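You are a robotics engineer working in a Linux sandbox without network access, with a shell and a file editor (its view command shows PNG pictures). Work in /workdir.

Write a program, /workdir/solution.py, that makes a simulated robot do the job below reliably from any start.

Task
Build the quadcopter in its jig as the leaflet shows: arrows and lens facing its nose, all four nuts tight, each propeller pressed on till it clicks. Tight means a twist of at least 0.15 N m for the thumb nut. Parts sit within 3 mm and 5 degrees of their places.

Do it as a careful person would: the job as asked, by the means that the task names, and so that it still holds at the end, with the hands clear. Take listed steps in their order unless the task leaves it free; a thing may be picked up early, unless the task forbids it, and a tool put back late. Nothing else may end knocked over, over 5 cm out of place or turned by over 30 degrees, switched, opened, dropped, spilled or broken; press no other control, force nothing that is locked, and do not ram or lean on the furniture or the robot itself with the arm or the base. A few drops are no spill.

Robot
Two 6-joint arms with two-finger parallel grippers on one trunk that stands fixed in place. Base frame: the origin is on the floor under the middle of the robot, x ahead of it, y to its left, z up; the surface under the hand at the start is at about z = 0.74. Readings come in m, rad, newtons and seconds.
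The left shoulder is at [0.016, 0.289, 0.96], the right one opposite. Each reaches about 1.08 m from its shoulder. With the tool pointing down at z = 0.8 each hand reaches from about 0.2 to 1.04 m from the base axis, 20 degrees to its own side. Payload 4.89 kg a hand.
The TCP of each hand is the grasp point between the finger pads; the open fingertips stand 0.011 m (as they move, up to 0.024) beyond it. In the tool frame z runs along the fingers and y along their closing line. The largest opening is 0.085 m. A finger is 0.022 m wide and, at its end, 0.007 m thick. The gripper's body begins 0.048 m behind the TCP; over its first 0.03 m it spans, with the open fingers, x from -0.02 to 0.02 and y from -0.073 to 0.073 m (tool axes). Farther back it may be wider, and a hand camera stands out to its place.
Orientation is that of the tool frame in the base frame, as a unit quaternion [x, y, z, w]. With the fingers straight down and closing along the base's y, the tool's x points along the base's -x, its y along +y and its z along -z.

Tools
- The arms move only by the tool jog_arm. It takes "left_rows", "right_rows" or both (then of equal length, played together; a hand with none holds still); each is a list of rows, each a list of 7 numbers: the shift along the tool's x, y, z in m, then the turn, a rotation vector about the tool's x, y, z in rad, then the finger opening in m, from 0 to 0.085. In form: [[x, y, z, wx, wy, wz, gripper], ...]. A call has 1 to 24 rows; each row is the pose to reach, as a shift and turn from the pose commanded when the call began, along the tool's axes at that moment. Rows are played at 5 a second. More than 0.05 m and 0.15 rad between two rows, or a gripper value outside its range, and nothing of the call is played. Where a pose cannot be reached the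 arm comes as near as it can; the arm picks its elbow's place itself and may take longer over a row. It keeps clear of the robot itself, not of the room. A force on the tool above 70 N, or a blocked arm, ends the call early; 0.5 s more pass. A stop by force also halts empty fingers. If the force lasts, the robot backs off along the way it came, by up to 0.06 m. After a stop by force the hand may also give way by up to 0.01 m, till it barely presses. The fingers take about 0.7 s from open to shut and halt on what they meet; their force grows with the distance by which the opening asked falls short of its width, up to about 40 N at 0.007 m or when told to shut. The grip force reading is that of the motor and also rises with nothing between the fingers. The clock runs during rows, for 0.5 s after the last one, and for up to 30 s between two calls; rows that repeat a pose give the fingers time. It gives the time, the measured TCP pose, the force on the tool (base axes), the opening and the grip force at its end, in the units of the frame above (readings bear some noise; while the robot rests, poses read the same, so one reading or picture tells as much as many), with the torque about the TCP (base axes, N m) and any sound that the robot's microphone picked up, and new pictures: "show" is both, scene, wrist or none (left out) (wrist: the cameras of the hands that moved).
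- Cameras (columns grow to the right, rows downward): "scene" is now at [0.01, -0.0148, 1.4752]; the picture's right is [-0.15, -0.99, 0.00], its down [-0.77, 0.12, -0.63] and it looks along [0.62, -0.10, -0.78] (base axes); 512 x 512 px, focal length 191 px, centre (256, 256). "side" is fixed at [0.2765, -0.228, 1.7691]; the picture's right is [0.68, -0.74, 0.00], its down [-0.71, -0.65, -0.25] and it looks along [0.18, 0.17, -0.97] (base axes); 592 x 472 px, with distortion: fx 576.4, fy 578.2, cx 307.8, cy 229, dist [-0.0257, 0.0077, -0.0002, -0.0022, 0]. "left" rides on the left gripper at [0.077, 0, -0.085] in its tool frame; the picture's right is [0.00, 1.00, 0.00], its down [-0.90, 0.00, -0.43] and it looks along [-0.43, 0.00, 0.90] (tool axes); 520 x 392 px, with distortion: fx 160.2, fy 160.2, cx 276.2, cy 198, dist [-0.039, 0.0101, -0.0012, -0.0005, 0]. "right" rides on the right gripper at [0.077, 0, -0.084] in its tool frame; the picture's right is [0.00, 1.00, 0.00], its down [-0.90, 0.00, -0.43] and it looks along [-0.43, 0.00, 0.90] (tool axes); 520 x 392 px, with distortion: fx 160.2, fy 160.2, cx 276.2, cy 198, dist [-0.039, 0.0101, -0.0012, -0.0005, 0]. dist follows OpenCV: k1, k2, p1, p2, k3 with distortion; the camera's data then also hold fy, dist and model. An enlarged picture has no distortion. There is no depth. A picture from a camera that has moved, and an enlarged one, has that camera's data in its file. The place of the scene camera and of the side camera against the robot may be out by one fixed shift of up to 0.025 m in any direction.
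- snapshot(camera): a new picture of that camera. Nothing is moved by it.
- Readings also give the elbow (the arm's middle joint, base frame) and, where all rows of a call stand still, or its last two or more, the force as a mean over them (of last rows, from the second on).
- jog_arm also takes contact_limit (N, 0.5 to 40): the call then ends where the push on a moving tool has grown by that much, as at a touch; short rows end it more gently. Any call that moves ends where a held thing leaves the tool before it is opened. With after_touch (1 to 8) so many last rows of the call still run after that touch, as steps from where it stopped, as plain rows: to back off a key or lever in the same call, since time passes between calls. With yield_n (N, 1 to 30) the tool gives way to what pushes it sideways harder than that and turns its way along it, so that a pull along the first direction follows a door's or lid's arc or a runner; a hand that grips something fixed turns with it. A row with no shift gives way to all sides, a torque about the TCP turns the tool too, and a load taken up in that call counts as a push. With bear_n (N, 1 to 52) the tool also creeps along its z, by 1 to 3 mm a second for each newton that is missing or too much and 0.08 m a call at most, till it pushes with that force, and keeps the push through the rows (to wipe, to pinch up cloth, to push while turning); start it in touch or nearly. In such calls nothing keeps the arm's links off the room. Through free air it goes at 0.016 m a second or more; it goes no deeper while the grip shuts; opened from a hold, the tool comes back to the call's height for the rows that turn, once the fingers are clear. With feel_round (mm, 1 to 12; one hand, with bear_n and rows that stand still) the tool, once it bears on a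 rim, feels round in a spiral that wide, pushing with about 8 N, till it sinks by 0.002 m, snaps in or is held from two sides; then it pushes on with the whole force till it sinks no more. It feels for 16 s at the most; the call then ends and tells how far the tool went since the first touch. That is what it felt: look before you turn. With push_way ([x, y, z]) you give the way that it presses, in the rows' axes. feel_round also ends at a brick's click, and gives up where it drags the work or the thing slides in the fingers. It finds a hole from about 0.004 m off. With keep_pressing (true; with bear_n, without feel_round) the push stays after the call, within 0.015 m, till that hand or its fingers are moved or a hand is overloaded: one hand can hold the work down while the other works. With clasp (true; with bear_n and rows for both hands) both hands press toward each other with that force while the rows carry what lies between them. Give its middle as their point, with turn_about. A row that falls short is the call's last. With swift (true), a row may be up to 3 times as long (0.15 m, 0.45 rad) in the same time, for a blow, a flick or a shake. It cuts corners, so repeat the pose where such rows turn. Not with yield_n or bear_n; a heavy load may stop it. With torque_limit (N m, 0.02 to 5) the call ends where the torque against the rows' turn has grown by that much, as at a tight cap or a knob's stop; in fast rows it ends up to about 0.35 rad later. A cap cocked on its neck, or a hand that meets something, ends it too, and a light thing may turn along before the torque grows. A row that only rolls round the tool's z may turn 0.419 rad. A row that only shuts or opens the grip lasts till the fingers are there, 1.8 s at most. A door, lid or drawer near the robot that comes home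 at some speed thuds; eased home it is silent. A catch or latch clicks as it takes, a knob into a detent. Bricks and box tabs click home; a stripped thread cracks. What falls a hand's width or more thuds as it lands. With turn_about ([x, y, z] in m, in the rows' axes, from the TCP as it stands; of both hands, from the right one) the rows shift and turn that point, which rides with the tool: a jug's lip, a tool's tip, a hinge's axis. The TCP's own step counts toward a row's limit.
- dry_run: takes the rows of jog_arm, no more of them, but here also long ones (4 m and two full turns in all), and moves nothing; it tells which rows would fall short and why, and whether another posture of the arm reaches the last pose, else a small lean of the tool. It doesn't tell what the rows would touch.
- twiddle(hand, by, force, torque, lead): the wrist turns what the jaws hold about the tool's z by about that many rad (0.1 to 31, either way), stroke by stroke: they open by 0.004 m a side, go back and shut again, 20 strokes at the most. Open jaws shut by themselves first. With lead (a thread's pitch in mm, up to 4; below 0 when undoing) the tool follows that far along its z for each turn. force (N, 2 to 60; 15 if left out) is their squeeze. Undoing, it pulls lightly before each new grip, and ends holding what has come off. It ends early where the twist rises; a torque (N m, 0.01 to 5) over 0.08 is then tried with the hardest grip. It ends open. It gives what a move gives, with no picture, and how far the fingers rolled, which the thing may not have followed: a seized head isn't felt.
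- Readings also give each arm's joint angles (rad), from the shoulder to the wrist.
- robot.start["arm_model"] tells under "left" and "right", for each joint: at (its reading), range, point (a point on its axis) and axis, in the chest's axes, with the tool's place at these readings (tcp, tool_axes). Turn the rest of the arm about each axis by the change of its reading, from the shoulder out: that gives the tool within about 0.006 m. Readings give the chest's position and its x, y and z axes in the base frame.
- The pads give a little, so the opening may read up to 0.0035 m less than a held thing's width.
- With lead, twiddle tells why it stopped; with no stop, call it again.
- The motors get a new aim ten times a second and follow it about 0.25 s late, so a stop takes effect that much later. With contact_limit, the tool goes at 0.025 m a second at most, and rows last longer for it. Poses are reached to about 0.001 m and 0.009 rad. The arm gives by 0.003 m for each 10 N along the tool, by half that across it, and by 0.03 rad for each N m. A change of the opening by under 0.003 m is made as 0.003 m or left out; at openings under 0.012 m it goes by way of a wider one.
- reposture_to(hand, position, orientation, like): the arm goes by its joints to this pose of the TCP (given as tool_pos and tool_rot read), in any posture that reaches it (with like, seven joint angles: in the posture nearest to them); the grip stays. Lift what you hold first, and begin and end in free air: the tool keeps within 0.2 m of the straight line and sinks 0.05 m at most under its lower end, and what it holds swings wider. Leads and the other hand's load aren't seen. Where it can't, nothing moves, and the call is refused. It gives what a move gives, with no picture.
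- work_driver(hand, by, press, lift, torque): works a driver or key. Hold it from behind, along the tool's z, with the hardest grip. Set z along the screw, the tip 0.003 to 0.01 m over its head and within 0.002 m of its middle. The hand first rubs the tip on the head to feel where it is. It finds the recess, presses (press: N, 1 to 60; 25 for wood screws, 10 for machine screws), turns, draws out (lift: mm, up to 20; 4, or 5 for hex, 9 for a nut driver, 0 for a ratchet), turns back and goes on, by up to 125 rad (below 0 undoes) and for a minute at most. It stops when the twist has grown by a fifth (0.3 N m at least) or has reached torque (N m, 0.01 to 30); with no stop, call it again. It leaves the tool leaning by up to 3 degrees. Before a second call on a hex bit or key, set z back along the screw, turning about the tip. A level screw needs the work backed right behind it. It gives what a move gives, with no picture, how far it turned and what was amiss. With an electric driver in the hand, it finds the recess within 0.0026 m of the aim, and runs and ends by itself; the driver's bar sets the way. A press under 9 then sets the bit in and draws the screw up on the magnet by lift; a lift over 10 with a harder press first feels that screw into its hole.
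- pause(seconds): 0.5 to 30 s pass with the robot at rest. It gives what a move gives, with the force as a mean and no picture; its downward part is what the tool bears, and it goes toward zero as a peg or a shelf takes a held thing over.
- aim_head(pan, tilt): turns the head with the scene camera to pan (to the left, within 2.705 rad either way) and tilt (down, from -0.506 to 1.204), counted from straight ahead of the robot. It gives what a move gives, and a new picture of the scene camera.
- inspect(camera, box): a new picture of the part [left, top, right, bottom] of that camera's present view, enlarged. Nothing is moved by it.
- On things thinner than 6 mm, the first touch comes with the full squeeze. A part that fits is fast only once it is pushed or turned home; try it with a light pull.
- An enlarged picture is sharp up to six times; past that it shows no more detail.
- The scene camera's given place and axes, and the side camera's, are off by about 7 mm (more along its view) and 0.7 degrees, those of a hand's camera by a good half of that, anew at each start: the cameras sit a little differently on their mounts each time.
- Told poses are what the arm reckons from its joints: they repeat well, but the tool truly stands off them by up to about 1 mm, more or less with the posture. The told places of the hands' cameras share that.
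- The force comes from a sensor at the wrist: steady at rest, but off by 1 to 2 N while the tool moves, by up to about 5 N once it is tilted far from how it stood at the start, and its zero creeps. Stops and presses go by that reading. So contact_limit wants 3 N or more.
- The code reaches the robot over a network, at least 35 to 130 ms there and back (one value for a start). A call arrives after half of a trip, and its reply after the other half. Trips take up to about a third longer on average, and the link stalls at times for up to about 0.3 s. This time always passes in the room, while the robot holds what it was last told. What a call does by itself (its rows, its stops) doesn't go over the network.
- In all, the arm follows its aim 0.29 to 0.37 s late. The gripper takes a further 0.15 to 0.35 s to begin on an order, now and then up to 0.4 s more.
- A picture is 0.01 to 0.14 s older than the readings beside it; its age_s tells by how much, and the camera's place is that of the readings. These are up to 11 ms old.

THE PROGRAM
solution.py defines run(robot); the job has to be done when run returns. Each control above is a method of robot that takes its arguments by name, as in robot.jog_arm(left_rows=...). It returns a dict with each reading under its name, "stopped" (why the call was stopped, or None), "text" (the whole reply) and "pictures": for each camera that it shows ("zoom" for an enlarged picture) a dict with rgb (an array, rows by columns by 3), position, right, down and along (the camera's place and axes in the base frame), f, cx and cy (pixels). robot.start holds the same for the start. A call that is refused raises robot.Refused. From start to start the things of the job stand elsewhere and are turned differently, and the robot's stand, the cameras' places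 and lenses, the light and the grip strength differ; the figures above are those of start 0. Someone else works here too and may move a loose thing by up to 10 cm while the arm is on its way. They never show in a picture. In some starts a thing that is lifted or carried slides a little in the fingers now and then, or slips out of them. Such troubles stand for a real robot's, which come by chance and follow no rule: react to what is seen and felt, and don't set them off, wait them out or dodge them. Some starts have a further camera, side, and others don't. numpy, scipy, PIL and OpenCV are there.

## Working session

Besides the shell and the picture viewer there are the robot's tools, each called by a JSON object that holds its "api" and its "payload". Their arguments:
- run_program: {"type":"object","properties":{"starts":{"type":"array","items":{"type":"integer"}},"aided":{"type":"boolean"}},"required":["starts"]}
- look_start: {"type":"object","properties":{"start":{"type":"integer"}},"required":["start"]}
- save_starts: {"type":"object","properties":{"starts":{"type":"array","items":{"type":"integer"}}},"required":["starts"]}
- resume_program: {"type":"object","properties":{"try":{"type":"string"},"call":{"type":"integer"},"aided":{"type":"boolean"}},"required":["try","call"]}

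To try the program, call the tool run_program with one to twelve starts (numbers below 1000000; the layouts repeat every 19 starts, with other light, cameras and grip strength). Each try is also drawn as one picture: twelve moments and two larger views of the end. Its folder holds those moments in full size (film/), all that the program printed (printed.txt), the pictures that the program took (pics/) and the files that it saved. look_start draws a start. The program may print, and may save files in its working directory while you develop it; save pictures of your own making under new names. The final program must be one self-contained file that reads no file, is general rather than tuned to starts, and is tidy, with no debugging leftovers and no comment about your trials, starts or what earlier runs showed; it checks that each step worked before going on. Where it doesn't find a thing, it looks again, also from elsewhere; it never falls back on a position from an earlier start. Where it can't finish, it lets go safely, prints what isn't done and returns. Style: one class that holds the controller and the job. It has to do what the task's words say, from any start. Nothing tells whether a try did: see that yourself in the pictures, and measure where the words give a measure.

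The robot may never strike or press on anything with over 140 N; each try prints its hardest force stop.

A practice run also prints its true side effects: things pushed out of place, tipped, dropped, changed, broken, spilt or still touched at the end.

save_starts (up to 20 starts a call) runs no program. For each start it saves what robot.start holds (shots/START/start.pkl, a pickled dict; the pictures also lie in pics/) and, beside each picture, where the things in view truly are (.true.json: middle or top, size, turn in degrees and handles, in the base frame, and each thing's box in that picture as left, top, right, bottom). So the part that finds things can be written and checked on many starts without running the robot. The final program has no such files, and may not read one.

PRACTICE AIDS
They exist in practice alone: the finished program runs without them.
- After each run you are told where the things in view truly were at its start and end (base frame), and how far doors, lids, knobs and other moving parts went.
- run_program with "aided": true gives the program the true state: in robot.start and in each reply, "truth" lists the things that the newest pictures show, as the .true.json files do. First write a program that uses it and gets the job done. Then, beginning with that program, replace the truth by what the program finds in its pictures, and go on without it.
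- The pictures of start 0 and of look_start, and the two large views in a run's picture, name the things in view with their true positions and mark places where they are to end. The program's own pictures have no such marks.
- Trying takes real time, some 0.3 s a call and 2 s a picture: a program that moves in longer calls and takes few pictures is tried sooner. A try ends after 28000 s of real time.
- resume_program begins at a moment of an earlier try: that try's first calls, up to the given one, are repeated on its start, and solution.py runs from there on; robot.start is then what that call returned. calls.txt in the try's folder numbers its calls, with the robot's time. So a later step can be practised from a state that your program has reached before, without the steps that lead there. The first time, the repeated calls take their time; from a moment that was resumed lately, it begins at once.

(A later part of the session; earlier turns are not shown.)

```bash
cd /workdir; cat src/a_geom.py src/b_vision.py
```

```text
"""Builds the trainer quadcopter in its jig, in the order of the leaflet.

Parts are found by colour and measured by fitting small solid models to the hand
cameras' pictures. Grasps are chosen against a height map of the bench. Lengths
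are metres, except in the drawings of the parts, which are in millimetres.
"""
import itertools
from dataclasses import dataclass, field
from functools import cache, cached_property

import cv2
import numpy as np
from scipy.spatial.transform import Rotation

MM = 1e-3
X, Y, Z = np.eye(3)
DOWN = np.diag([-1.0, 1.0, -1.0])


# ---------------------------------------------------------------- poses

def turn(vector):
    return Rotation.from_rotvec(vector).as_matrix()


def rotvec(matrix):
    return Rotation.from_matrix(matrix).as_rotvec()


def unit(vector):
    return vector / np.maximum(np.linalg.norm(vector, axis=-1, keepdims=True), 1e-12)


def angle_between(a, b):
    return float(np.arccos(np.clip(unit(a) @ unit(b), -1, 1)))


def swing(a, b):
    """The shortest turn that takes direction a to direction b."""
    axis = np.cross(a, b)
    if np.linalg.norm(axis) < 1e-9:
        axis = np.cross(a, X if abs(a[0]) < 0.9 else Y)
    return unit(axis) * angle_between(a, b)


def wrap(angle):
    return (angle + np.pi) % (2 * np.pi) - np.pi


def around(count):
    return np.arange(count) * 2 * np.pi / count


class Pose:
    """A rigid placement: position p and rotation matrix R."""

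    def __init__(self, p=(0, 0, 0), R=None):
        self.p = np.array(p, float)
        self.R = np.eye(3) if R is None else np.array(R, float)

    def __matmul__(self, other):
        return Pose(self.p + self.R @ other.p, self.R @ other.R)

    def __call__(self, points):
        return np.asarray(points, float) @ self.R.T + self.p

    def inv(self):
        return Pose(-self.R.T @ self.p, self.R.T)

    def shifted(self, shift):
        return Pose(self.p + shift, self.R)

    def backed(self, distance):
        """Drawn back along its own z."""
        return self.shifted(-distance * self.R[:, 2])

    def turned(self, vector, pivot):
        R = turn(vector)
        return Pose(pivot + R @ (self.p - pivot), R @ self.R)

    def nudged(self, step):
        """Shifted by step[:3] and turned about its own origin by step[3:]."""
        return Pose(self.p + step[:3], turn(step[3:]) @ self.R)

    def step_to(self, other):
        return np.r_[other.p - self.p, rotvec(other.R @ self.R.T)]

    @property
    def yaw(self):
        return float(np.arctan2(self.R[1, 0], self.R[0, 0]))


def upright(p=(0, 0, 0), yaw=0.0):
    return Pose(p, turn(Z * yaw))


def pointing_down(p, yaw=0.0):
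    return Pose(p, turn(Z * yaw) @ DOWN)


# ---------------------------------------------------------------- colours

MAT, WOOD, GREY, RED, ORANGE, YELLOW, LIME, GREEN, BLUE, WHITE, BLACK, KNOWN = range(12)
MAT_CHROMA = np.array([-0.16, 0.08])

# From glare to shade each colour follows a trail in the plane (log R/G, log B/G).
TRAILS = [(MAT, 0.05, [(-0.15, 0.08), (-0.24, 0.11)]),
          (WOOD, 0.06, [(0.17, -0.23), (0.31, -0.40)]),
          (GREY, 0.05, [(0.02, 0.0), (0.08, -0.05)]),
          (RED, 0.07, [(0.35, 0.05), (0.8, 0.0), (1.3, -0.2), (1.7, -0.3), (1.1, -0.5), (0.85, -0.38)]),
          (ORANGE, 0.06, [(0.48, -0.35), (0.68, -0.7), (0.8, -1.1), (0.9, -1.7)]),
          (YELLOW, 0.06, [(0.0, -0.25), (0.04, -0.55), (0.26, -1.0), (0.25, -1.7), (0.5, -1.3), (0.43, -0.85)]),
          (LIME, 0.07, [(-0.18, -0.45), (-0.45, -1.0), (-0.6, -1.7)]),
          (GREEN, 0.06, [(-0.13, -0.17), (-0.4, -0.29), (-1.2, -0.6)]),
          (BLUE, 0.06, [(-0.03, 0.27), (-0.3, 0.55), (-0.9, 0.9)])]

# How much a pixel's colour speaks for a paint. Any other colour counts -1.
PAINTS = {"red": {RED: 1, ORANGE: 0.3, BLACK: 0},
          "brass": {YELLOW: 1, WHITE: 0.8, ORANGE: 0, LIME: 0, GREEN: 0, BLACK: 0, GREY: -0.5},
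          "yellow": {YELLOW: 1, WHITE: 0.3, GREY: -0.5},
          "green": {GREEN: 1, LIME: 0.7, YELLOW: 0.3, BLACK: 0.3, WHITE: -0.5},
          "blue": {BLUE: 1, YELLOW: 0.3, BLACK: 0.3, WHITE: -0.5},
          "lime": {LIME: 1, GREEN: 0.3, WHITE: 0},
          "orange": {ORANGE: 1, RED: 0.5, WHITE: 0, WOOD: -0.5},
          "amber": {YELLOW: 3, ORANGE: 3, WOOD: 2},
          "pale": {WHITE: 3, WOOD: 2, ORANGE: 1, GREY: 0.5},
          "white": {WHITE: 2, GREY: 1.5},
          "grey": {GREY: 1, BLACK: 1, WHITE: 0.3},
          "steel": {GREY: 1, WHITE: 1, BLACK: 1, ORANGE: 1, WOOD: 0, RED: 0.5, MAT: -0.2},
          "lens": {GREY: 4, BLACK: 4, MAT: -2, WOOD: -2},
          "hole": {BLACK: 1.5, GREY: 0.5, MAT: 0.5, WOOD: 0.5, RED: 0.5, ORANGE: 0, YELLOW: 0, GREEN: 0, BLUE: 0},
          "leg": {BLUE: 0.5, BLACK: 0.3, GREY: 0, MAT: -0.2}}
EVIDENCE = {paint: np.array([votes.get(colour, -1) for colour in range(KNOWN)] + [0], np.float32)
            for paint, votes in PAINTS.items()}
EVIDENCE_TABLE = np.array(list(EVIDENCE.values()))


def colour_table():
    grid = np.stack(np.meshgrid(*[np.arange(-200, 200) / 100] * 2, indexing="ij"), -1)
    distances = []
    for _, width, trail in TRAILS:
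        gaps = []
        for a, b in itertools.pairwise(np.array(trail)):
            along = np.clip((grid - a) @ (b - a) / ((b - a) @ (b - a)), 0, 1)
            gaps.append(np.linalg.norm(grid - a - along[..., None] * (b - a), axis=-1))
        distances.append(np.min(gaps, 0) / width)
    return np.array([colour for colour, _, _ in TRAILS], np.uint8)[np.argmin(distances, 0)]


COLOUR_TABLE = colour_table()


def chroma(rgb):
    logs = np.log(cv2.GaussianBlur(np.asarray(rgb, np.float32), (0, 0), 1.0) + 6)
    return logs[..., ::2] - logs[..., 1:2]


def disc(radius):
    size = 2 * max(1, int(round(radius))) + 1
    return cv2.getStructuringElement(cv2.MORPH_ELLIPSE, (size, size))


def sample(image, pixels):
    pixels = pixels.astype(np.float32)
    return cv2.remap(image, pixels[..., 0], pixels[..., 1], cv2.INTER_LINEAR, borderMode=cv2.BORDER_REPLICATE)


# ---------------------------------------------------------------- solid models

def circle(radius, x=0.0, y=0.0, sides=24):
    radius = radius * 2 / (1 + np.cos(np.pi / sides))
    return np.stack([x + radius * np.cos(around(sides)), y + radius * np.sin(around(sides))], 1)


def oblong(length, width, x=0.0, y=0.0, corner=0.0):
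    points = []
    for k, (sx, sy) in enumerate([(1, 1), (-1, 1), (-1, -1), (1, -1)]):
        a = (k + np.linspace(0, 1, 4 if corner else 1)) * np.pi / 2
        points.append(np.stack([x + sx * (length / 2 - corner) + corner * np.cos(a),
                                y + sy * (width / 2 - corner) + corner * np.sin(a)], 1))
    return np.concatenate(points)


def mirrored(*half):
    """An outline that is symmetric about x, from its points (x, half width)."""
    return np.array([(x, -y) for x, y in half] + [(x, y) for x, y in half[::-1] if y], float)


def arrow(tail, neck, tip, shaft, head):
    return mirrored((tail, shaft / 2), (neck, shaft / 2), (neck, head / 2), (tip, 0))


class Solid:
    """A convex prism or frustum between two heights. With z0 == z1 it is a flat mark.

    edges names those that are fitted to pictures: t(op), s(ides), b(ottom).
    """

    def __init__(self, outline, z0, z1, paint, top=None, place=None, edges="tsb"):
        self.outline, self.place = outline, place or Pose()
        self.low = self.place(np.c_[outline, np.full(len(outline), z0)] * MM)
        self.high = self.place(np.c_[outline if top is None else top, np.full(len(outline), z1)] * MM)
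        self.axis = self.place.R[:, 2]
        self.paint, self.edges, self.flat = paint, edges, z0 == z1
        self.corners = self.high if self.flat else np.concatenate([self.low, self.high])
        if not self.flat:
            self.sides = unit(np.cross(np.roll(self.low, -1, 0) - self.low, self.high - self.low))
            self.normals = np.concatenate([self.sides, [self.axis, -self.axis]])
            self.levels = np.einsum("ij,ij->i", self.normals, np.concatenate([self.low, self.high[:1], self.low[:1]]))

    def segments(self):
        """Start, end and the normals of the two faces that meet, for each edge."""
        up = np.tile(self.axis, (len(self.high), 1))
        if self.flat:
            return [(self.high, np.roll(self.high, -1, 0), up, up)]
        rings = {"t": (self.high, np.roll(self.high, -1, 0), up, self.sides),
                 "b": (self.low, np.roll(self.low, -1, 0), -up, self.sides),
                 "s": (self.low, self.high, np.roll(self.sides, 1, 0), self.sides)}
        return [rings[key] for key in self.edges]

    def triangles(self):
        low, high = self.low, self.high
        low2, high2 = np.roll(low, -1, 0), np.roll(high, -1, 0)
        floor, roof = (np.broadcast_to(ring.mean(0), ring.shape) for ring in (low, high))
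        faces = [(roof, high, high2), (floor, low2, low), (low, low2, high), (high, low2, high2)]
        return np.concatenate([np.stack(face, 1) for face in faces])

    def covers(self, points):
        """Indices of the points that lie on this flat mark."""
        near = np.flatnonzero(np.abs((points - self.high[0]) @ self.axis) < 0.4 * MM)
        outline = self.outline.astype(np.float32)
        return [k for k, (x, y, _) in zip(near, self.place.inv()(points[near]) / MM)
                if cv2.pointPolygonTest(outline, (x, y), False) > 0]

    def hides(self, points, eye):
        """Which points have this solid between them and the eye."""
        start = points @ self.normals.T - self.levels + 0.08 * MM
        rate = (eye - points) @ self.normals.T
        rate = np.where(np.abs(rate) < 1e-9, 1e-9, rate)
        cut = -start / rate
        enter = np.maximum(np.where(rate < 0, cut, 0).max(1), 0)
        return enter < np.where(rate > 0, cut, 1).min(1)


class Model:
    """A set of solids, with sample points along the edges that a picture may show."""

    def __init__(self, solids, spacing=1.0):
        self.solids = solids
        self.bodies = [s for s in solids if not s.flat]
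        self.corners = np.concatenate([s.corners for s in solids])
        self.centre = (self.corners.min(0) + self.corners.max(0)) / 2
        self.radius = np.linalg.norm(self.corners - self.centre, axis=1).max()
        rows = []
        for solid in solids:
            for a, b, n1, n2 in solid.segments():
                counts = np.maximum(1, np.round(np.linalg.norm(b - a, axis=1) / (spacing * MM))).astype(int)
                edge = np.repeat(np.arange(len(a)), counts)
                along = np.concatenate([(np.arange(n) + 0.5) / n for n in counts])[:, None]
                sharp = (np.einsum("ij,ij->i", n1, n2) < 0.75) | solid.flat
                rows.append((a[edge] + along * (b - a)[edge], unit(b - a)[edge], n1[edge], n2[edge], sharp[edge]))
        self.points, self.tangents, self.n1, self.n2, self.sharp = (np.concatenate(c) for c in zip(*rows))

    def hidden(self, points, eye):
        covered = np.zeros(len(points), bool)
        for solid in self.bodies:
            covered |= solid.hides(points, eye)
        return covered

    def visible(self, eye):
        """Indices of the edge samples seen from a point in the model's frame."""
        sight = unit(eye - self.points)
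        a, b = np.einsum("ij,ij->i", sight, self.n1), np.einsum("ij,ij->i", sight, self.n2)
        seen = np.flatnonzero(np.where(self.sharp, np.maximum(a, b) > 0.1, a * b < 0))
        return seen[~self.hidden(self.points[seen], eye)]

    def scatter(self, count):
        """Evenly spread points of the surface, with normals, paints and the area that each stands for."""
        faces = [solid.triangles() for solid in self.bodies]
        paints = np.repeat([list(PAINTS).index(solid.paint) for solid in self.bodies], [len(f) for f in faces])
        a, b, c = np.concatenate(faces).transpose(1, 0, 2)
        normals = np.cross(b - a, c - a)
        total = np.cumsum(np.linalg.norm(normals, axis=1)) / 2
        k = np.arange(count)
        face = np.searchsorted(total, (k + 0.5) / count * total[-1])
        u, v = np.sqrt(k * 0.7548777 % 1)[:, None], (k * 0.5698403 % 1)[:, None]
        points = a[face] * (1 - u) + u * (b[face] * (1 - v) + c[face] * v)
        paints = paints[face]
        for mark in self.solids:
            if mark.flat:
                paints[mark.covers(points)] = list(PAINTS).index(mark.paint)
        return points, unit(normals[face]), paints, total[-1] / count

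    @cached_property
    def fine_points(self):
        return self.scatter(8000)

    @cached_property
    def skin(self):
        return Skin(self)


class Skin:
    """Painted points of a model's surface, and which of them show from each direction."""

    def __init__(self, model):
        points, normals, paints, self.area = model.scatter(900)
        k = np.arange(100) + 0.5
        rise = 1 - k / 50
        self.directions = np.c_[np.sqrt(1 - rise ** 2)[:, None] * np.c_[np.cos(2.4 * k), np.sin(2.4 * k)], rise]
        outside = points + 0.2 * MM * normals
        facing = self.directions @ normals.T > 0
        shows = ~np.array([model.hidden(outside, model.centre + d) for d in self.directions])
        keep = (shows & facing).sum(0) > 8
        self.shows = (shows | ~facing)[:, keep]
        self.points, self.normals = (points[keep] - model.centre).astype(np.float32), normals[keep].astype(np.float32)
        self.paints, self.paint = np.unique(paints[keep], return_inverse=True)


# ---------------------------------------------------------------- pictures

class View:
    """An undistorted picture with the pose of its camera (x right, y down, z along)."""

    def __init__(self, picture, mount=None, cast=(0, 0)):
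        axes = np.stack([picture["right"], picture["down"], picture["along"]], 1)
        self.told = Pose(picture["position"], Rotation.from_matrix(axes).as_matrix())
        self.camera = self.told @ (mount or Pose())
        self.f = float(picture["f"])
        self.centre = np.array([picture["cx"], picture["cy"]], float) - 0.5
        self.rgb = np.asarray(picture["rgb"])
        self.size = np.array(self.rgb.shape[1::-1])
        self.tone = cv2.GaussianBlur(np.sqrt(self.rgb.astype(np.float32) / 255), (0, 0), 0.9)
        self.cast = np.asarray(cast)
        self.blockers = []
        self.behind_hand = np.zeros(self.size[::-1], bool)

    @cached_property
    def colours(self):
        cell = np.clip((chroma(self.rgb) - self.cast) * 100 + 200.5, 0, 399).astype(int)
        colours = COLOUR_TABLE[cell[..., 0], cell[..., 1]]
        light = 255 * self.tone ** 2
        red, green, blue = light.transpose(2, 0, 1)
        colours[(green > 195) & (np.abs(red - green) < 14) & (blue > 0.76 * green)] = WHITE
        colours[light.max(2) < 32] = BLACK
        colours[self.behind_hand] = KNOWN
        return colours

    def pixels(self, points):
        local = (np.asarray(points) - self.camera.p) @ self.camera.R
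        return self.f * local[..., :2] / np.maximum(local[..., 2:], 1e-3) + self.centre

    def rays(self, pixels):
        flat = (np.asarray(pixels, float) - self.centre) / self.f
        return unit(np.concatenate([flat, np.ones_like(flat[..., :1])], -1) @ self.camera.R.T)

    def on_level(self, pixels, height):
        rays = self.rays(pixels)
        return self.camera.p + rays * ((height - self.camera.p[2]) / rays[..., 2:])

    def scale(self, point):
        """Pixels to a metre at that point."""
        return self.f / max((point - self.camera.p) @ self.camera.R[:, 2], 0.05)

    def inside(self, pixels, margin=0):
        return np.all((pixels >= margin) & (pixels <= self.size - 1 - margin), -1)

    def shows(self, point, radius):
        """Whether a disc round a point lies in the picture and clear of the hand."""
        pixels = self.pixels(point + np.c_[circle(radius, sides=8), np.zeros(8)])
        u, v = np.round(pixels).astype(int).T
        return bool(self.inside(pixels).all() and not self.behind_hand[v, u].any())

    def blocked(self, points):
        covered = np.zeros(len(points), bool)
        for model, pose in self.blockers:
            back = pose.inv()
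            covered |= model.hidden(back(points), back(self.camera.p))
        return covered

    def silhouette(self, solids, pose, margin=0.0):
        mask = np.zeros(self.size[::-1], np.uint8)
        for solid in solids:
            corners = np.clip(self.pixels(pose(solid.corners)), -5000, 5000)
            cv2.fillConvexPoly(mask, cv2.convexHull(np.round(corners).astype(np.int32)), 1)
        if margin:
            mask = cv2.dilate(mask, disc(margin * self.scale(pose.p)))
        return mask > 0

    def explain(self, model, pose, margin=1.5 * MM):
        """Takes the pixels that show a known thing out of the search for others."""
        if not self.inside(self.pixels(pose(model.centre)), -model.radius * self.scale(pose.p)):
            return
        for paint in {solid.paint for solid in model.solids}:
            mask = self.silhouette([s for s in model.solids if s.paint == paint], pose, margin)
            agrees = EVIDENCE[paint] > -1
            agrees[[MAT, WOOD, GREY, BLACK]] = False, False, True, True
            self.colours[mask & agrees[self.colours]] = KNOWN

    def blobs(self, colours, height):
        """Middle and area of each patch of these colours, taken to lie at that height."""
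        scale = self.scale(self.on_level(self.size / 2, height))
        mask = cv2.morphologyEx(np.isin(self.colours, colours).astype(np.uint8), cv2.MORPH_OPEN, disc(MM * scale))
        _, _, stats, middles = cv2.connectedComponentsWithStats(cv2.morphologyEx(mask, cv2.MORPH_CLOSE, disc(MM * scale)))
        places = self.on_level(middles[1:], height)
        return [(p, area / self.scale(p) ** 2) for p, area in zip(places, stats[1:, cv2.CC_STAT_AREA])]


# ---------------------------------------------------------------- fitting by colour

class ColourMatch:
    """Rates many poses of a model at once by the picture's colours under its surface."""

    def __init__(self, view, model):
        self.view, self.skin = view, model.skin
        maps = [cv2.GaussianBlur(EVIDENCE_TABLE[paint][view.colours], (0, 0), 1.5) for paint in self.skin.paints]
        self.maps = np.pad(maps, [(0, 0), (1, 1), (1, 1)])

    def __call__(self, centres, turns):
        """For each pose, the area that agrees less the area that does not, and the whole area shown."""
        skin, view = self.skin, self.view
        toward = unit(np.einsum("hji,hj->hi", turns, view.camera.p - centres)).astype(np.float32)
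        weights = np.maximum(toward @ skin.normals.T, 0) * skin.shows[np.argmax(toward @ skin.directions.T, 1)]
        local = (view.camera.R.T @ turns).astype(np.float32) @ skin.points.T
        local += ((centres - view.camera.p) @ view.camera.R)[..., None].astype(np.float32)
        zoom = np.float32(view.f) / local[:, 2]
        u, v = (np.clip(local[:, k] * zoom + np.float32(view.centre[k] + 1.5), 0, view.size[k] + 1).astype(np.int32)
                for k in (0, 1))
        return skin.area * (weights * self.maps[skin.paint, v, u]).sum(1), skin.area * weights.sum(1)


def search_poses(model, views, guess, turns, floor=None, axial=False):
    """Evolves poses round a guess of the model's middle. Returns the best distinct ones.

    With floor (a height) the model is kept resting on it, as one picture gives no depth.
    """
    matches = [ColourMatch(view, model) for view in views]
    random = np.random.default_rng(0)
    offsets = (model.corners - model.centre)[::3].T
    eye = views[0].camera.p
    depths = np.array([0.0] if floor is not None else [-0.014, -0.007, 0, 0.007, 0.014])
    centres = np.repeat(guess + depths[:, None] * unit(guess - eye), len(turns), 0)
    turns = np.tile(turns, (len(depths), 1, 1))
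    reach = max(4 * MM, model.radius / 5)
    for keep, brood, share in [(40, 16, 1.0), (24, 24, 0.7), (12, 40, 0.45), (8, 48, 0.3), (6, 48, 0.18),
                               (5, 48, 0.1), (5, 48, 0.05), (4, 1, 0.0)]:
        if floor is not None:
            heights = floor - (turns[:, 2] @ offsets).min(1)
            centres = eye + (centres - eye) * ((heights - eye[2]) / (centres[:, 2] - eye[2]))[:, None]
        scores = sum(match(centres, turns)[0] for match in matches)
        best = []
        while len(best) < keep and np.isfinite(scores.max()):
            best.append(np.argmax(scores))
            products = (turns * turns[best[-1]]).sum(1)
            scores[(products[:, 2] if axial else (products.sum(1) - 1) / 2) > 0.9] = -np.inf
        steps = share * random.normal(size=(len(best), brood, 6)) * random.integers(0, 2, (len(best), brood, 6))
        steps[:, 0] = 0
        steps = steps.reshape(-1, 6)
        centres = np.repeat(centres[best], brood, 0) + reach * steps[:, :3]
        turns = turn(0.25 * steps[:, 3:]) @ np.repeat(turns[best], brood, 0)
    return [Pose(centre - R @ model.centre, R) for centre, R in zip(centres, turns)]


def colour_fit(model, pose, views, cap=np.inf):
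    """The share of the model's outline that has its colours, less that of its surroundings.

    Telling marks count several times over, but no more than cap.
    """
    points, normals, paints, _ = model.fine_points
    own = EVIDENCE[model.solids[0].paint] >= 1
    shares = []
    for view in views:
        eye = pose.inv()(view.camera.p)
        weights, pixels = normals @ unit(eye - model.centre), view.pixels(pose(points))
        seen = np.flatnonzero((weights > 0) & view.inside(pixels))
        seen = seen[~model.hidden(points[seen] + 0.1 * MM * normals[seen], eye)]
        u, v = np.round(pixels[seen]).astype(int).T
        counts = weights[seen] * (view.colours[v, u] != KNOWN)
        votes = np.minimum(EVIDENCE_TABLE[paints[seen], view.colours[v, u]], cap)
        agreed = counts @ votes / max(counts.sum(), 0.6 * weights[seen].sum(), 1)
        ring = view.silhouette(model.bodies, pose, 4 * MM) & ~view.silhouette(model.bodies, pose, 1.5 * MM)
        shares.append(agreed - own[view.colours[ring]].sum() / max(ring.sum(), 1))
    return float(np.mean(shares))


# ---------------------------------------------------------------- fitting by edges

class EdgeSearch:
    """The strength of the picture's edges across each visible edge sample of a model."""

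    def __init__(self, view, model, pose, spread):
        index = model.visible(pose.inv()(view.camera.p))
        points = pose(model.points[index])
        keep = view.inside(view.pixels(points), 3) & ~view.blocked(points)
        index, self.points = index[keep], points[keep]
        self.count = len(index)
        if not self.count:
            return
        pixels = view.pixels(self.points)
        along = unit(view.pixels(self.points + 1e-4 * model.tangents[index] @ pose.R.T) - pixels)
        across = along[:, ::-1] * [1, -1]
        self.gain = np.stack([np.einsum("ij,ij->i", view.pixels(self.points + 1e-5 * e) - pixels, across)
                              for e in (X, Y, Z)], 1) / 1e-5
        self.spread = max(spread * view.scale(pose.p), 0.8)
        half = int(np.ceil(2.5 * self.spread)) + 3
        steps = np.arange(-half, half + 1)
        line = pixels[:, None] + steps[None, :, None] * across[:, None]
        profile = sum(sample(view.tone, line + k * along[:, None]) for k in (-1.5, 0, 1.5)) / 3
        slope = np.linalg.norm(profile[:, 2:] - profile[:, :-2], axis=2)
        before, here, after = slope[:, :-2], slope[:, 1:-1], slope[:, 2:]
        bulge = np.maximum(2 * here - before - after, 1e-6)
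        self.offsets = steps[2:-2] + np.clip((after - before) / (2 * bulge), -0.5, 0.5)
        noise = max(0.012, 1.5 * float(np.median(slope)))
        self.peaks = np.where((here >= before) & (here > after), here ** 2 / (here ** 2 + (2 * noise) ** 2), 0)
        self.pull = self.peaks * np.sqrt(here)

    def match(self, expected):
        """The likeliest edge near each expected offset: its offset and its weight."""
        near = np.exp(-0.5 * ((self.offsets - expected[:, None]) / self.spread) ** 2)
        best = np.arange(self.count), np.argmax(self.pull * near, 1)
        return self.offsets[best], self.peaks[best] * near[best]

    def jacobian(self, origin):
        return np.c_[self.gain, np.cross(self.points - origin, self.gain)]


def solve_edges(terms, stiffness, away):
    """The step that lays (search, jacobian) pairs on their edges, and the share of edges met."""
    step = np.zeros(len(away))
    for _ in range(4):
        A, b, met = stiffness.copy(), -stiffness @ away, 0.0
        for search, J in terms:
            offset, weight = search.match(J @ step)
            A += J.T @ (J * weight[:, None]) / 4
            b += J.T @ (offset * weight) / 4
            met += weight.sum()
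        step = np.linalg.solve(A, b)
    return step, met / max(1, sum(search.count for search, _ in terms))


def leeway(shift, twist, axes=np.eye(3)):
    """The stiffness of a prior pose, from its leeway along and about three axes."""
    info = np.zeros((6, 6))
    info[:3, :3] = axes @ np.diag(1 / (np.ones(3) * shift) ** 2) @ axes.T
    info[3:, 3:] = axes @ np.diag(1 / (np.ones(3) * twist) ** 2) @ axes.T
    return info


def fit_edges(model, prior, views, spreads, stiffness, start=None):
    """Slides a model onto the pictures' edges, looking ever less far (mm) for them."""
    pose, support = start or prior, 0.0
    for spread in spreads:
        searches = [EdgeSearch(view, model, pose, spread * MM) for view in views]
        step, support = solve_edges([(s, s.jacobian(pose.p)) for s in searches if s.count],
                                    stiffness, prior.step_to(pose))
        pose = pose.nudged(step)
    return pose, support


def fit_mount(model, pose, views):
    """Finds how a hand camera sits on its mount from pictures of one level thing."""
    mount, support = Pose(), 0.0
    stiffness = np.diag(1 / np.array([0.01] * 3 + [0.002, 0.002, 0.05] + [0.004] * 3 + [0.008] * 3) ** 2)
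    for spread in (6, 5, 4, 3, 2, 1.5, 1, 0.6, 0.4, 0.3, 0.2):
        terms = []
        for view in views:
            view.camera = view.told @ mount
            search = EdgeSearch(view, model, pose, spread * MM)
            if search.count:
                moved = -search.jacobian(view.camera.p)
                terms.append((search, np.c_[search.jacobian(pose.p), moved[:, :3] @ view.told.R,
                                            moved[:, 3:] @ view.told.R]))
        away = np.r_[0, 0, 0, np.cross(Z, pose.R[:, 2]), Pose().step_to(mount)]
        step, support = solve_edges(terms, stiffness, away)
        pose, mount = pose.nudged(step[:6]), mount.nudged(step[6:])
    return mount, pose, support
```

```bash
cd /workdir; cat src/c_kit.py
```

```text
# ---------------------------------------------------------------- the kit

CORNERS = [(1, 1), (1, -1), (-1, -1), (-1, 1)]
OVERTURNED = Pose(R=turn(X * np.pi))
MAT_SIZE, MAT_THICKNESS, MAT_BELOW_FRAME = np.array([0.306, 0.696]), 14 * MM, 13.5 * MM
MOTOR = 91.7    # mm along an arm, from its hole


def frame_model():
    solids = [Solid(oblong(91.9, 91.9, corner=3), -3, 0, "grey", edges="t"),
              Solid(arrow(25.4, 32.9, 40.7, 5, 13.3), 0, 0, "white"),
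              Solid(oblong(14.7, 15.7, -42, corner=0.8), 0, 7.6, "amber", edges="t"),
              Solid(oblong(22.2, 30, 55.05), 0, 8, "grey", edges="t"),
              Solid(oblong(18.6, 26.4, 55.05), 8, 8, "grey")]
    for quarter in (upright(yaw=yaw) for yaw in around(4)):
        solids += [Solid(circle(2.5, 27, 27, 16), 0, 42.3, "steel", place=quarter, edges="s"),
                   Solid(circle(1.5, 27, 27, 16), 43.3, 43.3, "steel", place=quarter),
                   Solid(circle(1.5, 15.25, 15.25, 12), 0, 21, "steel", place=quarter, edges="s"),
                   Solid(circle(11, 91.95, 91.95), -13.5, -0.2, "grey", place=quarter, edges="t")]
        solids += [Solid(oblong(3.8, 9.9, 48.4, y), -13.5, -0.6, "grey", place=quarter, edges="t") for y in (24, -24)]
    return Model(solids, 1.5)


def arm_model():
    return Model([Solid(oblong(88, 16, 36, corner=1.5), 0, 6, "grey", edges="tb"),
                  Solid(circle(3.1, sides=16), 6, 6, "hole"),
                  Solid(circle(15, MOTOR), 0, 6, "grey", edges="sb"),
                  Solid(circle(12, MOTOR), 6, 11.3, "steel", edges=""),
                  Solid(circle(14, MOTOR), 11.3, 23.6, "steel"),
                  Solid(circle(14, MOTOR), 23.6, 25.6, "steel", top=circle(11.9, MOTOR), edges=""),
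                  Solid(circle(2.5, MOTOR, 0, 16), 25.6, 32, "steel", edges="sb"),
                  Solid(circle(1.5, MOTOR, 0, 12), 33, 33, "steel"),
                  Solid(oblong(9, 16.3, 49.8), 0, 7.8, "white", edges="t")], 1.5)


def board_model(width, block, height, paint):
    k = block / 22
    solids = [Solid(oblong(width, width, corner=2.5), 7.1, 8.7, paint),
              Solid(oblong(block - 0.4, block - 0.4, corner=0.5), 8.7, height, paint, edges="t"),
              Solid(arrow(-8.95 * k, -0.1, 8.95 * k, 5.85 * k, 15.3 * k), height, height, "white")]
    for sx, sy in CORNERS:
        solids += [Solid(circle(1.9, 15.25 * sx, 15.25 * sy, 12), 8.7, 8.7, "hole"),
                   Solid(circle(3.2, 15.25 * sx, 15.25 * sy, 12), 0, 7.1, "leg", edges="sb")]
    return Model(solids)


def camera_model():
    forward = Pose([0, 0, 17 * MM], turn(Y * np.pi / 2))
    return Model([Solid(oblong(17.8, 23.7, corner=1), 0.2, 25.8, "yellow"),
                  Solid(circle(7), 8.9, 17.9, "lens", top=circle(6.5), place=forward)])


def sleeve_model():
    return Model([Solid(circle(6.5), 0.2, 24.8, "red"), Solid(circle(2.9), 24.8, 24.8, "hole"),
                  Solid(circle(2.9), -0.2, -0.2, "hole", place=OVERTURNED)])


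def plate_model():
    return Model([Solid(oblong(72, 72, corner=6), 0, 3.1, "grey", edges="t"),
                  Solid(oblong(17.85, 17.85, corner=1), 3.1, 11, "pale", edges="tb"),
                  Solid(oblong(12.9, 12.9), 11, 11, "pale")]
                 + [Solid(circle(2.9, 27 * sx, 27 * sy, 16), 3.1, 3.1, "hole") for sx, sy in CORNERS])


def nut_model():
    return Model([Solid(circle(9.6), 4, 14, "brass"), Solid(circle(6.4), 0, 4, "brass", edges="sb"),
                  Solid(circle(2.75), 14, 14, "hole"), Solid(circle(2.75), 0, 0, "hole", place=OVERTURNED)])


def propeller_model(paint, sense):
    root = [(7, -4.3), (15, -7.1), (23, -8.6), (32, -7.1), (44, -4.4), (44, 8.1), (32, 8.2), (15, 6.8), (7, 4.3)]
    end = [(44, -4.2), (72, -2.4), (75.5, 0.8), (72, 4.6), (58, 7), (44, 8.1)]
    pitched = Pose([0, 0, 3.3 * MM], turn(X * 0.315 * sense))
    return Model([Solid(circle(7.5), 0, 12, paint, edges="s"),
                  Solid(circle(7.5), 12, 16, paint, top=circle(6.1), edges="ts"),
                  Solid(circle(2.5), 0, 0, "hole", place=OVERTURNED)]
                 + [Solid(np.array(piece)[::sense] * [1, sense], -0.15, 0.15, paint, place=upright(yaw=yaw) @ pitched,
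                          edges="tb") for yaw in around(2) for piece in (root, end)], 2)


@dataclass
class Grip:
    """Two opposite faces that the pads can take: in mm, in the part's frame."""
    axis: np.ndarray
    width: float
    low: tuple
    high: tuple
    floor: float = -np.inf

    @property
    def patch(self):
        """Points midway between the faces, spread over the box from low to high."""
        return np.unique(list(itertools.product(*np.linspace(self.low, self.high, 9).T)), axis=0) * MM


@dataclass(eq=False)
class Kind:
    """A sort of part and how it is handled."""
    name: str
    model: Model
    colours: tuple      # by which it is first spotted
    grips: list         # the first serves for fitting it
    tips: list          # where the fingertips may stand for fitting, best first (mm)
    headings: int       # how many ways round the hand may hold it for fitting
    symmetry: int       # how many ways round it may sit; 0 for any
    rests: list = field(default_factory=lambda: [(Z, 0), (-Z, 2)])  # sides it may have up, and the turns left to do

    def resting_side(self, pose):
        """The side that is nearest to being up in that pose, and the turns left to do from there."""
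        if not self.symmetry and abs(pose.R[2, 2]) < 0.7:
            return unit(pose.R[2] * [1, 1, 0]), 1
        return max(self.rests, key=lambda rest: pose.R[2] @ rest[0])

    def turn_between(self, a, b):
        """The angle between two poses, as far as it shows on such a part."""
        if self.symmetry:
            return min(np.linalg.norm(a.step_to(b @ upright(yaw=yaw))[3:]) for yaw in around(self.symmetry))
        angle = angle_between(a.R[:, 2], b.R[:, 2])
        return min(angle, np.pi - angle) if self is SLEEVE else angle

    @cached_property
    def first_turns(self):
        """Orientations from which a search starts: each way of resting, and a spread of others."""
        yaws = around(24 if self.model.radius < 0.04 else 48)
        resting = [turn(Z * yaw) @ turn(swing(up, Z)) for up, _ in self.rests for yaw in yaws]
        return np.concatenate([resting, Rotation.random(500, 0).as_matrix()])

    @cached_property
    def area(self):
        """The area of its outline, as seen from somewhere above."""
        skin = self.model.skin
        return skin.area * np.mean(np.sum(np.maximum(skin.directions @ skin.normals.T, 0) * skin.shows, 1)[:12])


def board(name, width, block, height, paint, colour):
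    half = block / 2
    grips = [Grip(Y, block, (-half, 0, 9), (half, 0, height), 9.5), Grip(X, block, (0, -half, 9), (0, half, height), 9.5)]
    return Kind(name, board_model(width, block, height, paint), (colour,), grips, [(0, 0, 10)], 4, 1)


def propeller(name, paint, colour, sense):
    return Kind(name, propeller_model(paint, sense), (colour,), [Grip(Y, 15, (0, 0, 0), (0, 0, 12))], [(0, 0, 2)], 2, 2)


FRAME = Kind("frame", frame_model(), (GREY, WHITE, BLACK), [], [], 0, 1, [(Z, 0)])
ARM = Kind("motor arm", arm_model(), (GREY, WHITE, BLACK), [Grip(Y, 16, (22, 0, 0), (44, 0, 6))],
           [(33, 0, -1), (33, 0, 1.2), (22, 0, 1.2)], 2, 1, [(Z, 0), (Y, 1), (-Y, 1), (-Z, 2)])
ESC = board("speed controller", 41, 22, 15, "green", GREEN)
CONTROLLER = board("flight controller", 38, 20, 17, "blue", BLUE)
CAMERA = Kind("camera", camera_model(), (YELLOW,),
              [Grip(Y, 24, (-8, 0, 1), (8, 0, 25)), Grip(X, 27, (4.5, -5, 12), (4.5, 5, 22)),
               Grip(Z, 26, (-8, -11, 13), (8, 11, 13))],
              [(0, 0, 12)], 2, 1, [(Z, 0), (X, 1), (-X, 1), (Y, 1), (-Y, 1), (-Z, 2)])
SLEEVE = Kind("sleeve", sleeve_model(), (RED,), [Grip(Y, 13, (0, 0, 1), (0, 0, 24))],
              [(0, 0, 14), (0, 0, 17)], 24, 0, [(Z, 0), (X, 1), (-X, 1)])
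PLATE = Kind("top plate", plate_model(), (GREY, WHITE, BLACK),
             [Grip(Y, 18, (-9, 0, 3.5), (9, 0, 11), 4), Grip(X, 18, (0, -9, 3.5), (0, 9, 11), 4)], [(0, 0, 4.4)], 4, 4)
NUT = Kind("thumb nut", nut_model(), (YELLOW, WHITE), [Grip(Y, 19.4, (0, 0, 4.5), (0, 0, 13.5))],
           [(0, 0, 4.5)], 24, 0, [(Z, 0), (X, 1), (-X, 1), (-Z, 2)])
GREEN_PROPELLER = propeller("green propeller", "lime", LIME, -1)
ORANGE_PROPELLER = propeller("orange propeller", "orange", ORANGE, 1)
PROPELLERS = (GREEN_PROPELLER, ORANGE_PROPELLER)
RACKED, RACK_HEIGHT = (ARM, PLATE, *PROPELLERS), 8.5 * MM


@dataclass(eq=False)
class Seat:
    """A place in the quadcopter. Heights are in mm above the frame's top."""
    name: str
    kind: Kind
    x: float
    y: float
    height: float       # of the part when it is home
    entry: float        # where it meets its post, pin or cradle
    rest: float         # where it comes to rest before it is screwed or pressed home
    yaw: float = 0.0
    carrier: "Seat" = None
    pose: Pose = None   # as measured once the part is there, from the frame

    def pose_at(self, height):
        return upright(np.array([self.x, self.y, height]) * MM, self.yaw)

    def holds(self, pose, share=1.0):
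        """Whether a part in that pose is home, within a share of the leeway allowed."""
        home, centre = self.pose_at(self.height), self.kind.model.centre
        angle = angle_between(pose.R[:, 2], Z) if self.carrier else self.kind.turn_between(pose, home)
        return np.linalg.norm(pose(centre) - home(centre)) < share * 2.4 * MM and angle < share * np.radians(4.5)


def leaflet_steps():
    """All seats, in the order of the leaflet."""
    names = ["front left", "front right", "rear right", "rear left"]
    posts = [(name, 27 * sx, 27 * sy, np.arctan2(sy, sx)) for name, (sx, sy) in zip(names, CORNERS)]
    arms = [Seat(f"{name} arm", ARM, x, y, 0, 43.3, 0, yaw) for name, x, y, yaw in posts]
    return (arms
            + [Seat("speed controller", ESC, 0, 0, 0, 23, 0), Seat("flight controller", CONTROLLER, 0, 0, 8.7, 23, 8.7),
               Seat("camera", CAMERA, 55, 0, 0, 8, 0)]
            + [Seat(f"{name} sleeve", SLEEVE, x, y, 6, 43.3, 6) for name, x, y, _ in posts]
            + [Seat("top plate", PLATE, 0, 0, 31, 43.3, 31)]
            + [Seat(f"{name} nut", NUT, x, y, 34, 43.3, 38.2) for name, x, y, _ in posts]
            + [Seat(f"{name} propeller", kind, 91.85 * np.sign(x), 91.85 * np.sign(y), 25.6, 33, 30.6, yaw, arm)
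               for (name, x, y, yaw), kind, arm in zip(posts, PROPELLERS * 2, arms)])


@dataclass(eq=False)
class Part:
    kind: Kind
    pose: Pose
    colour: float = 1.0     # how well the pictures' colours
    support: float = 1.0    # and edges agree with it
    lead: float = 1.0       # by how much it beats the best other orientation
    tries: int = 0

    @property
    def likely(self):
        return self.colour > 0.42 and self.support > 0.15 and self.colour + self.support > 0.8

    @property
    def middle(self):
        return self.pose(self.kind.model.centre)

    def overlaps(self, other):
        return np.linalg.norm(self.middle - other.middle) < max(0.011, 0.35 * self.kind.model.radius * (self.kind is other.kind))


def locate(kind, views, guess, floor=None):
    """The part of that kind that best explains the pictures round a guess of its middle."""
    model, found = kind.model, []
    shift = [0.002, 0.002, 0.002 if floor is None else 0.0005]
    for pose in search_poses(model, views, guess, kind.first_turns, floor, axial=not kind.symmetry):
        if found and colour_fit(model, pose, views) < found[0][1] - 0.3:
            continue
        up = kind.resting_side(pose)[0]
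        level = pose.turned(swing(pose.R @ up, Z), pose(model.centre))
        for start, twist, bonus in [(pose, 0.08, 0), (level, [0.002, 0.002, 0.05], 0.15)]:
            if angle_between(start.R @ up, pose.R @ up) < 0.45:
                fitted, support = fit_edges(model, start, views, (1.5, 1, 0.6, 0.4), leeway(shift, twist))
                colour = colour_fit(model, fitted, views)
                found.append((colour + support + bonus, colour, support, fitted))
    score, colour, support, pose = max(found, key=lambda entry: entry[0])
    rivals = [rival for rival, _, _, other in found if kind.turn_between(pose, other) > 0.6]
    if kind is SLEEVE and pose.R[2, 2] < 0:
        pose = pose.turned(pose.R[:, 0] * np.pi, pose(model.centre))
    return Part(kind, pose, colour, support, lead=score - max(rivals, default=0))
```

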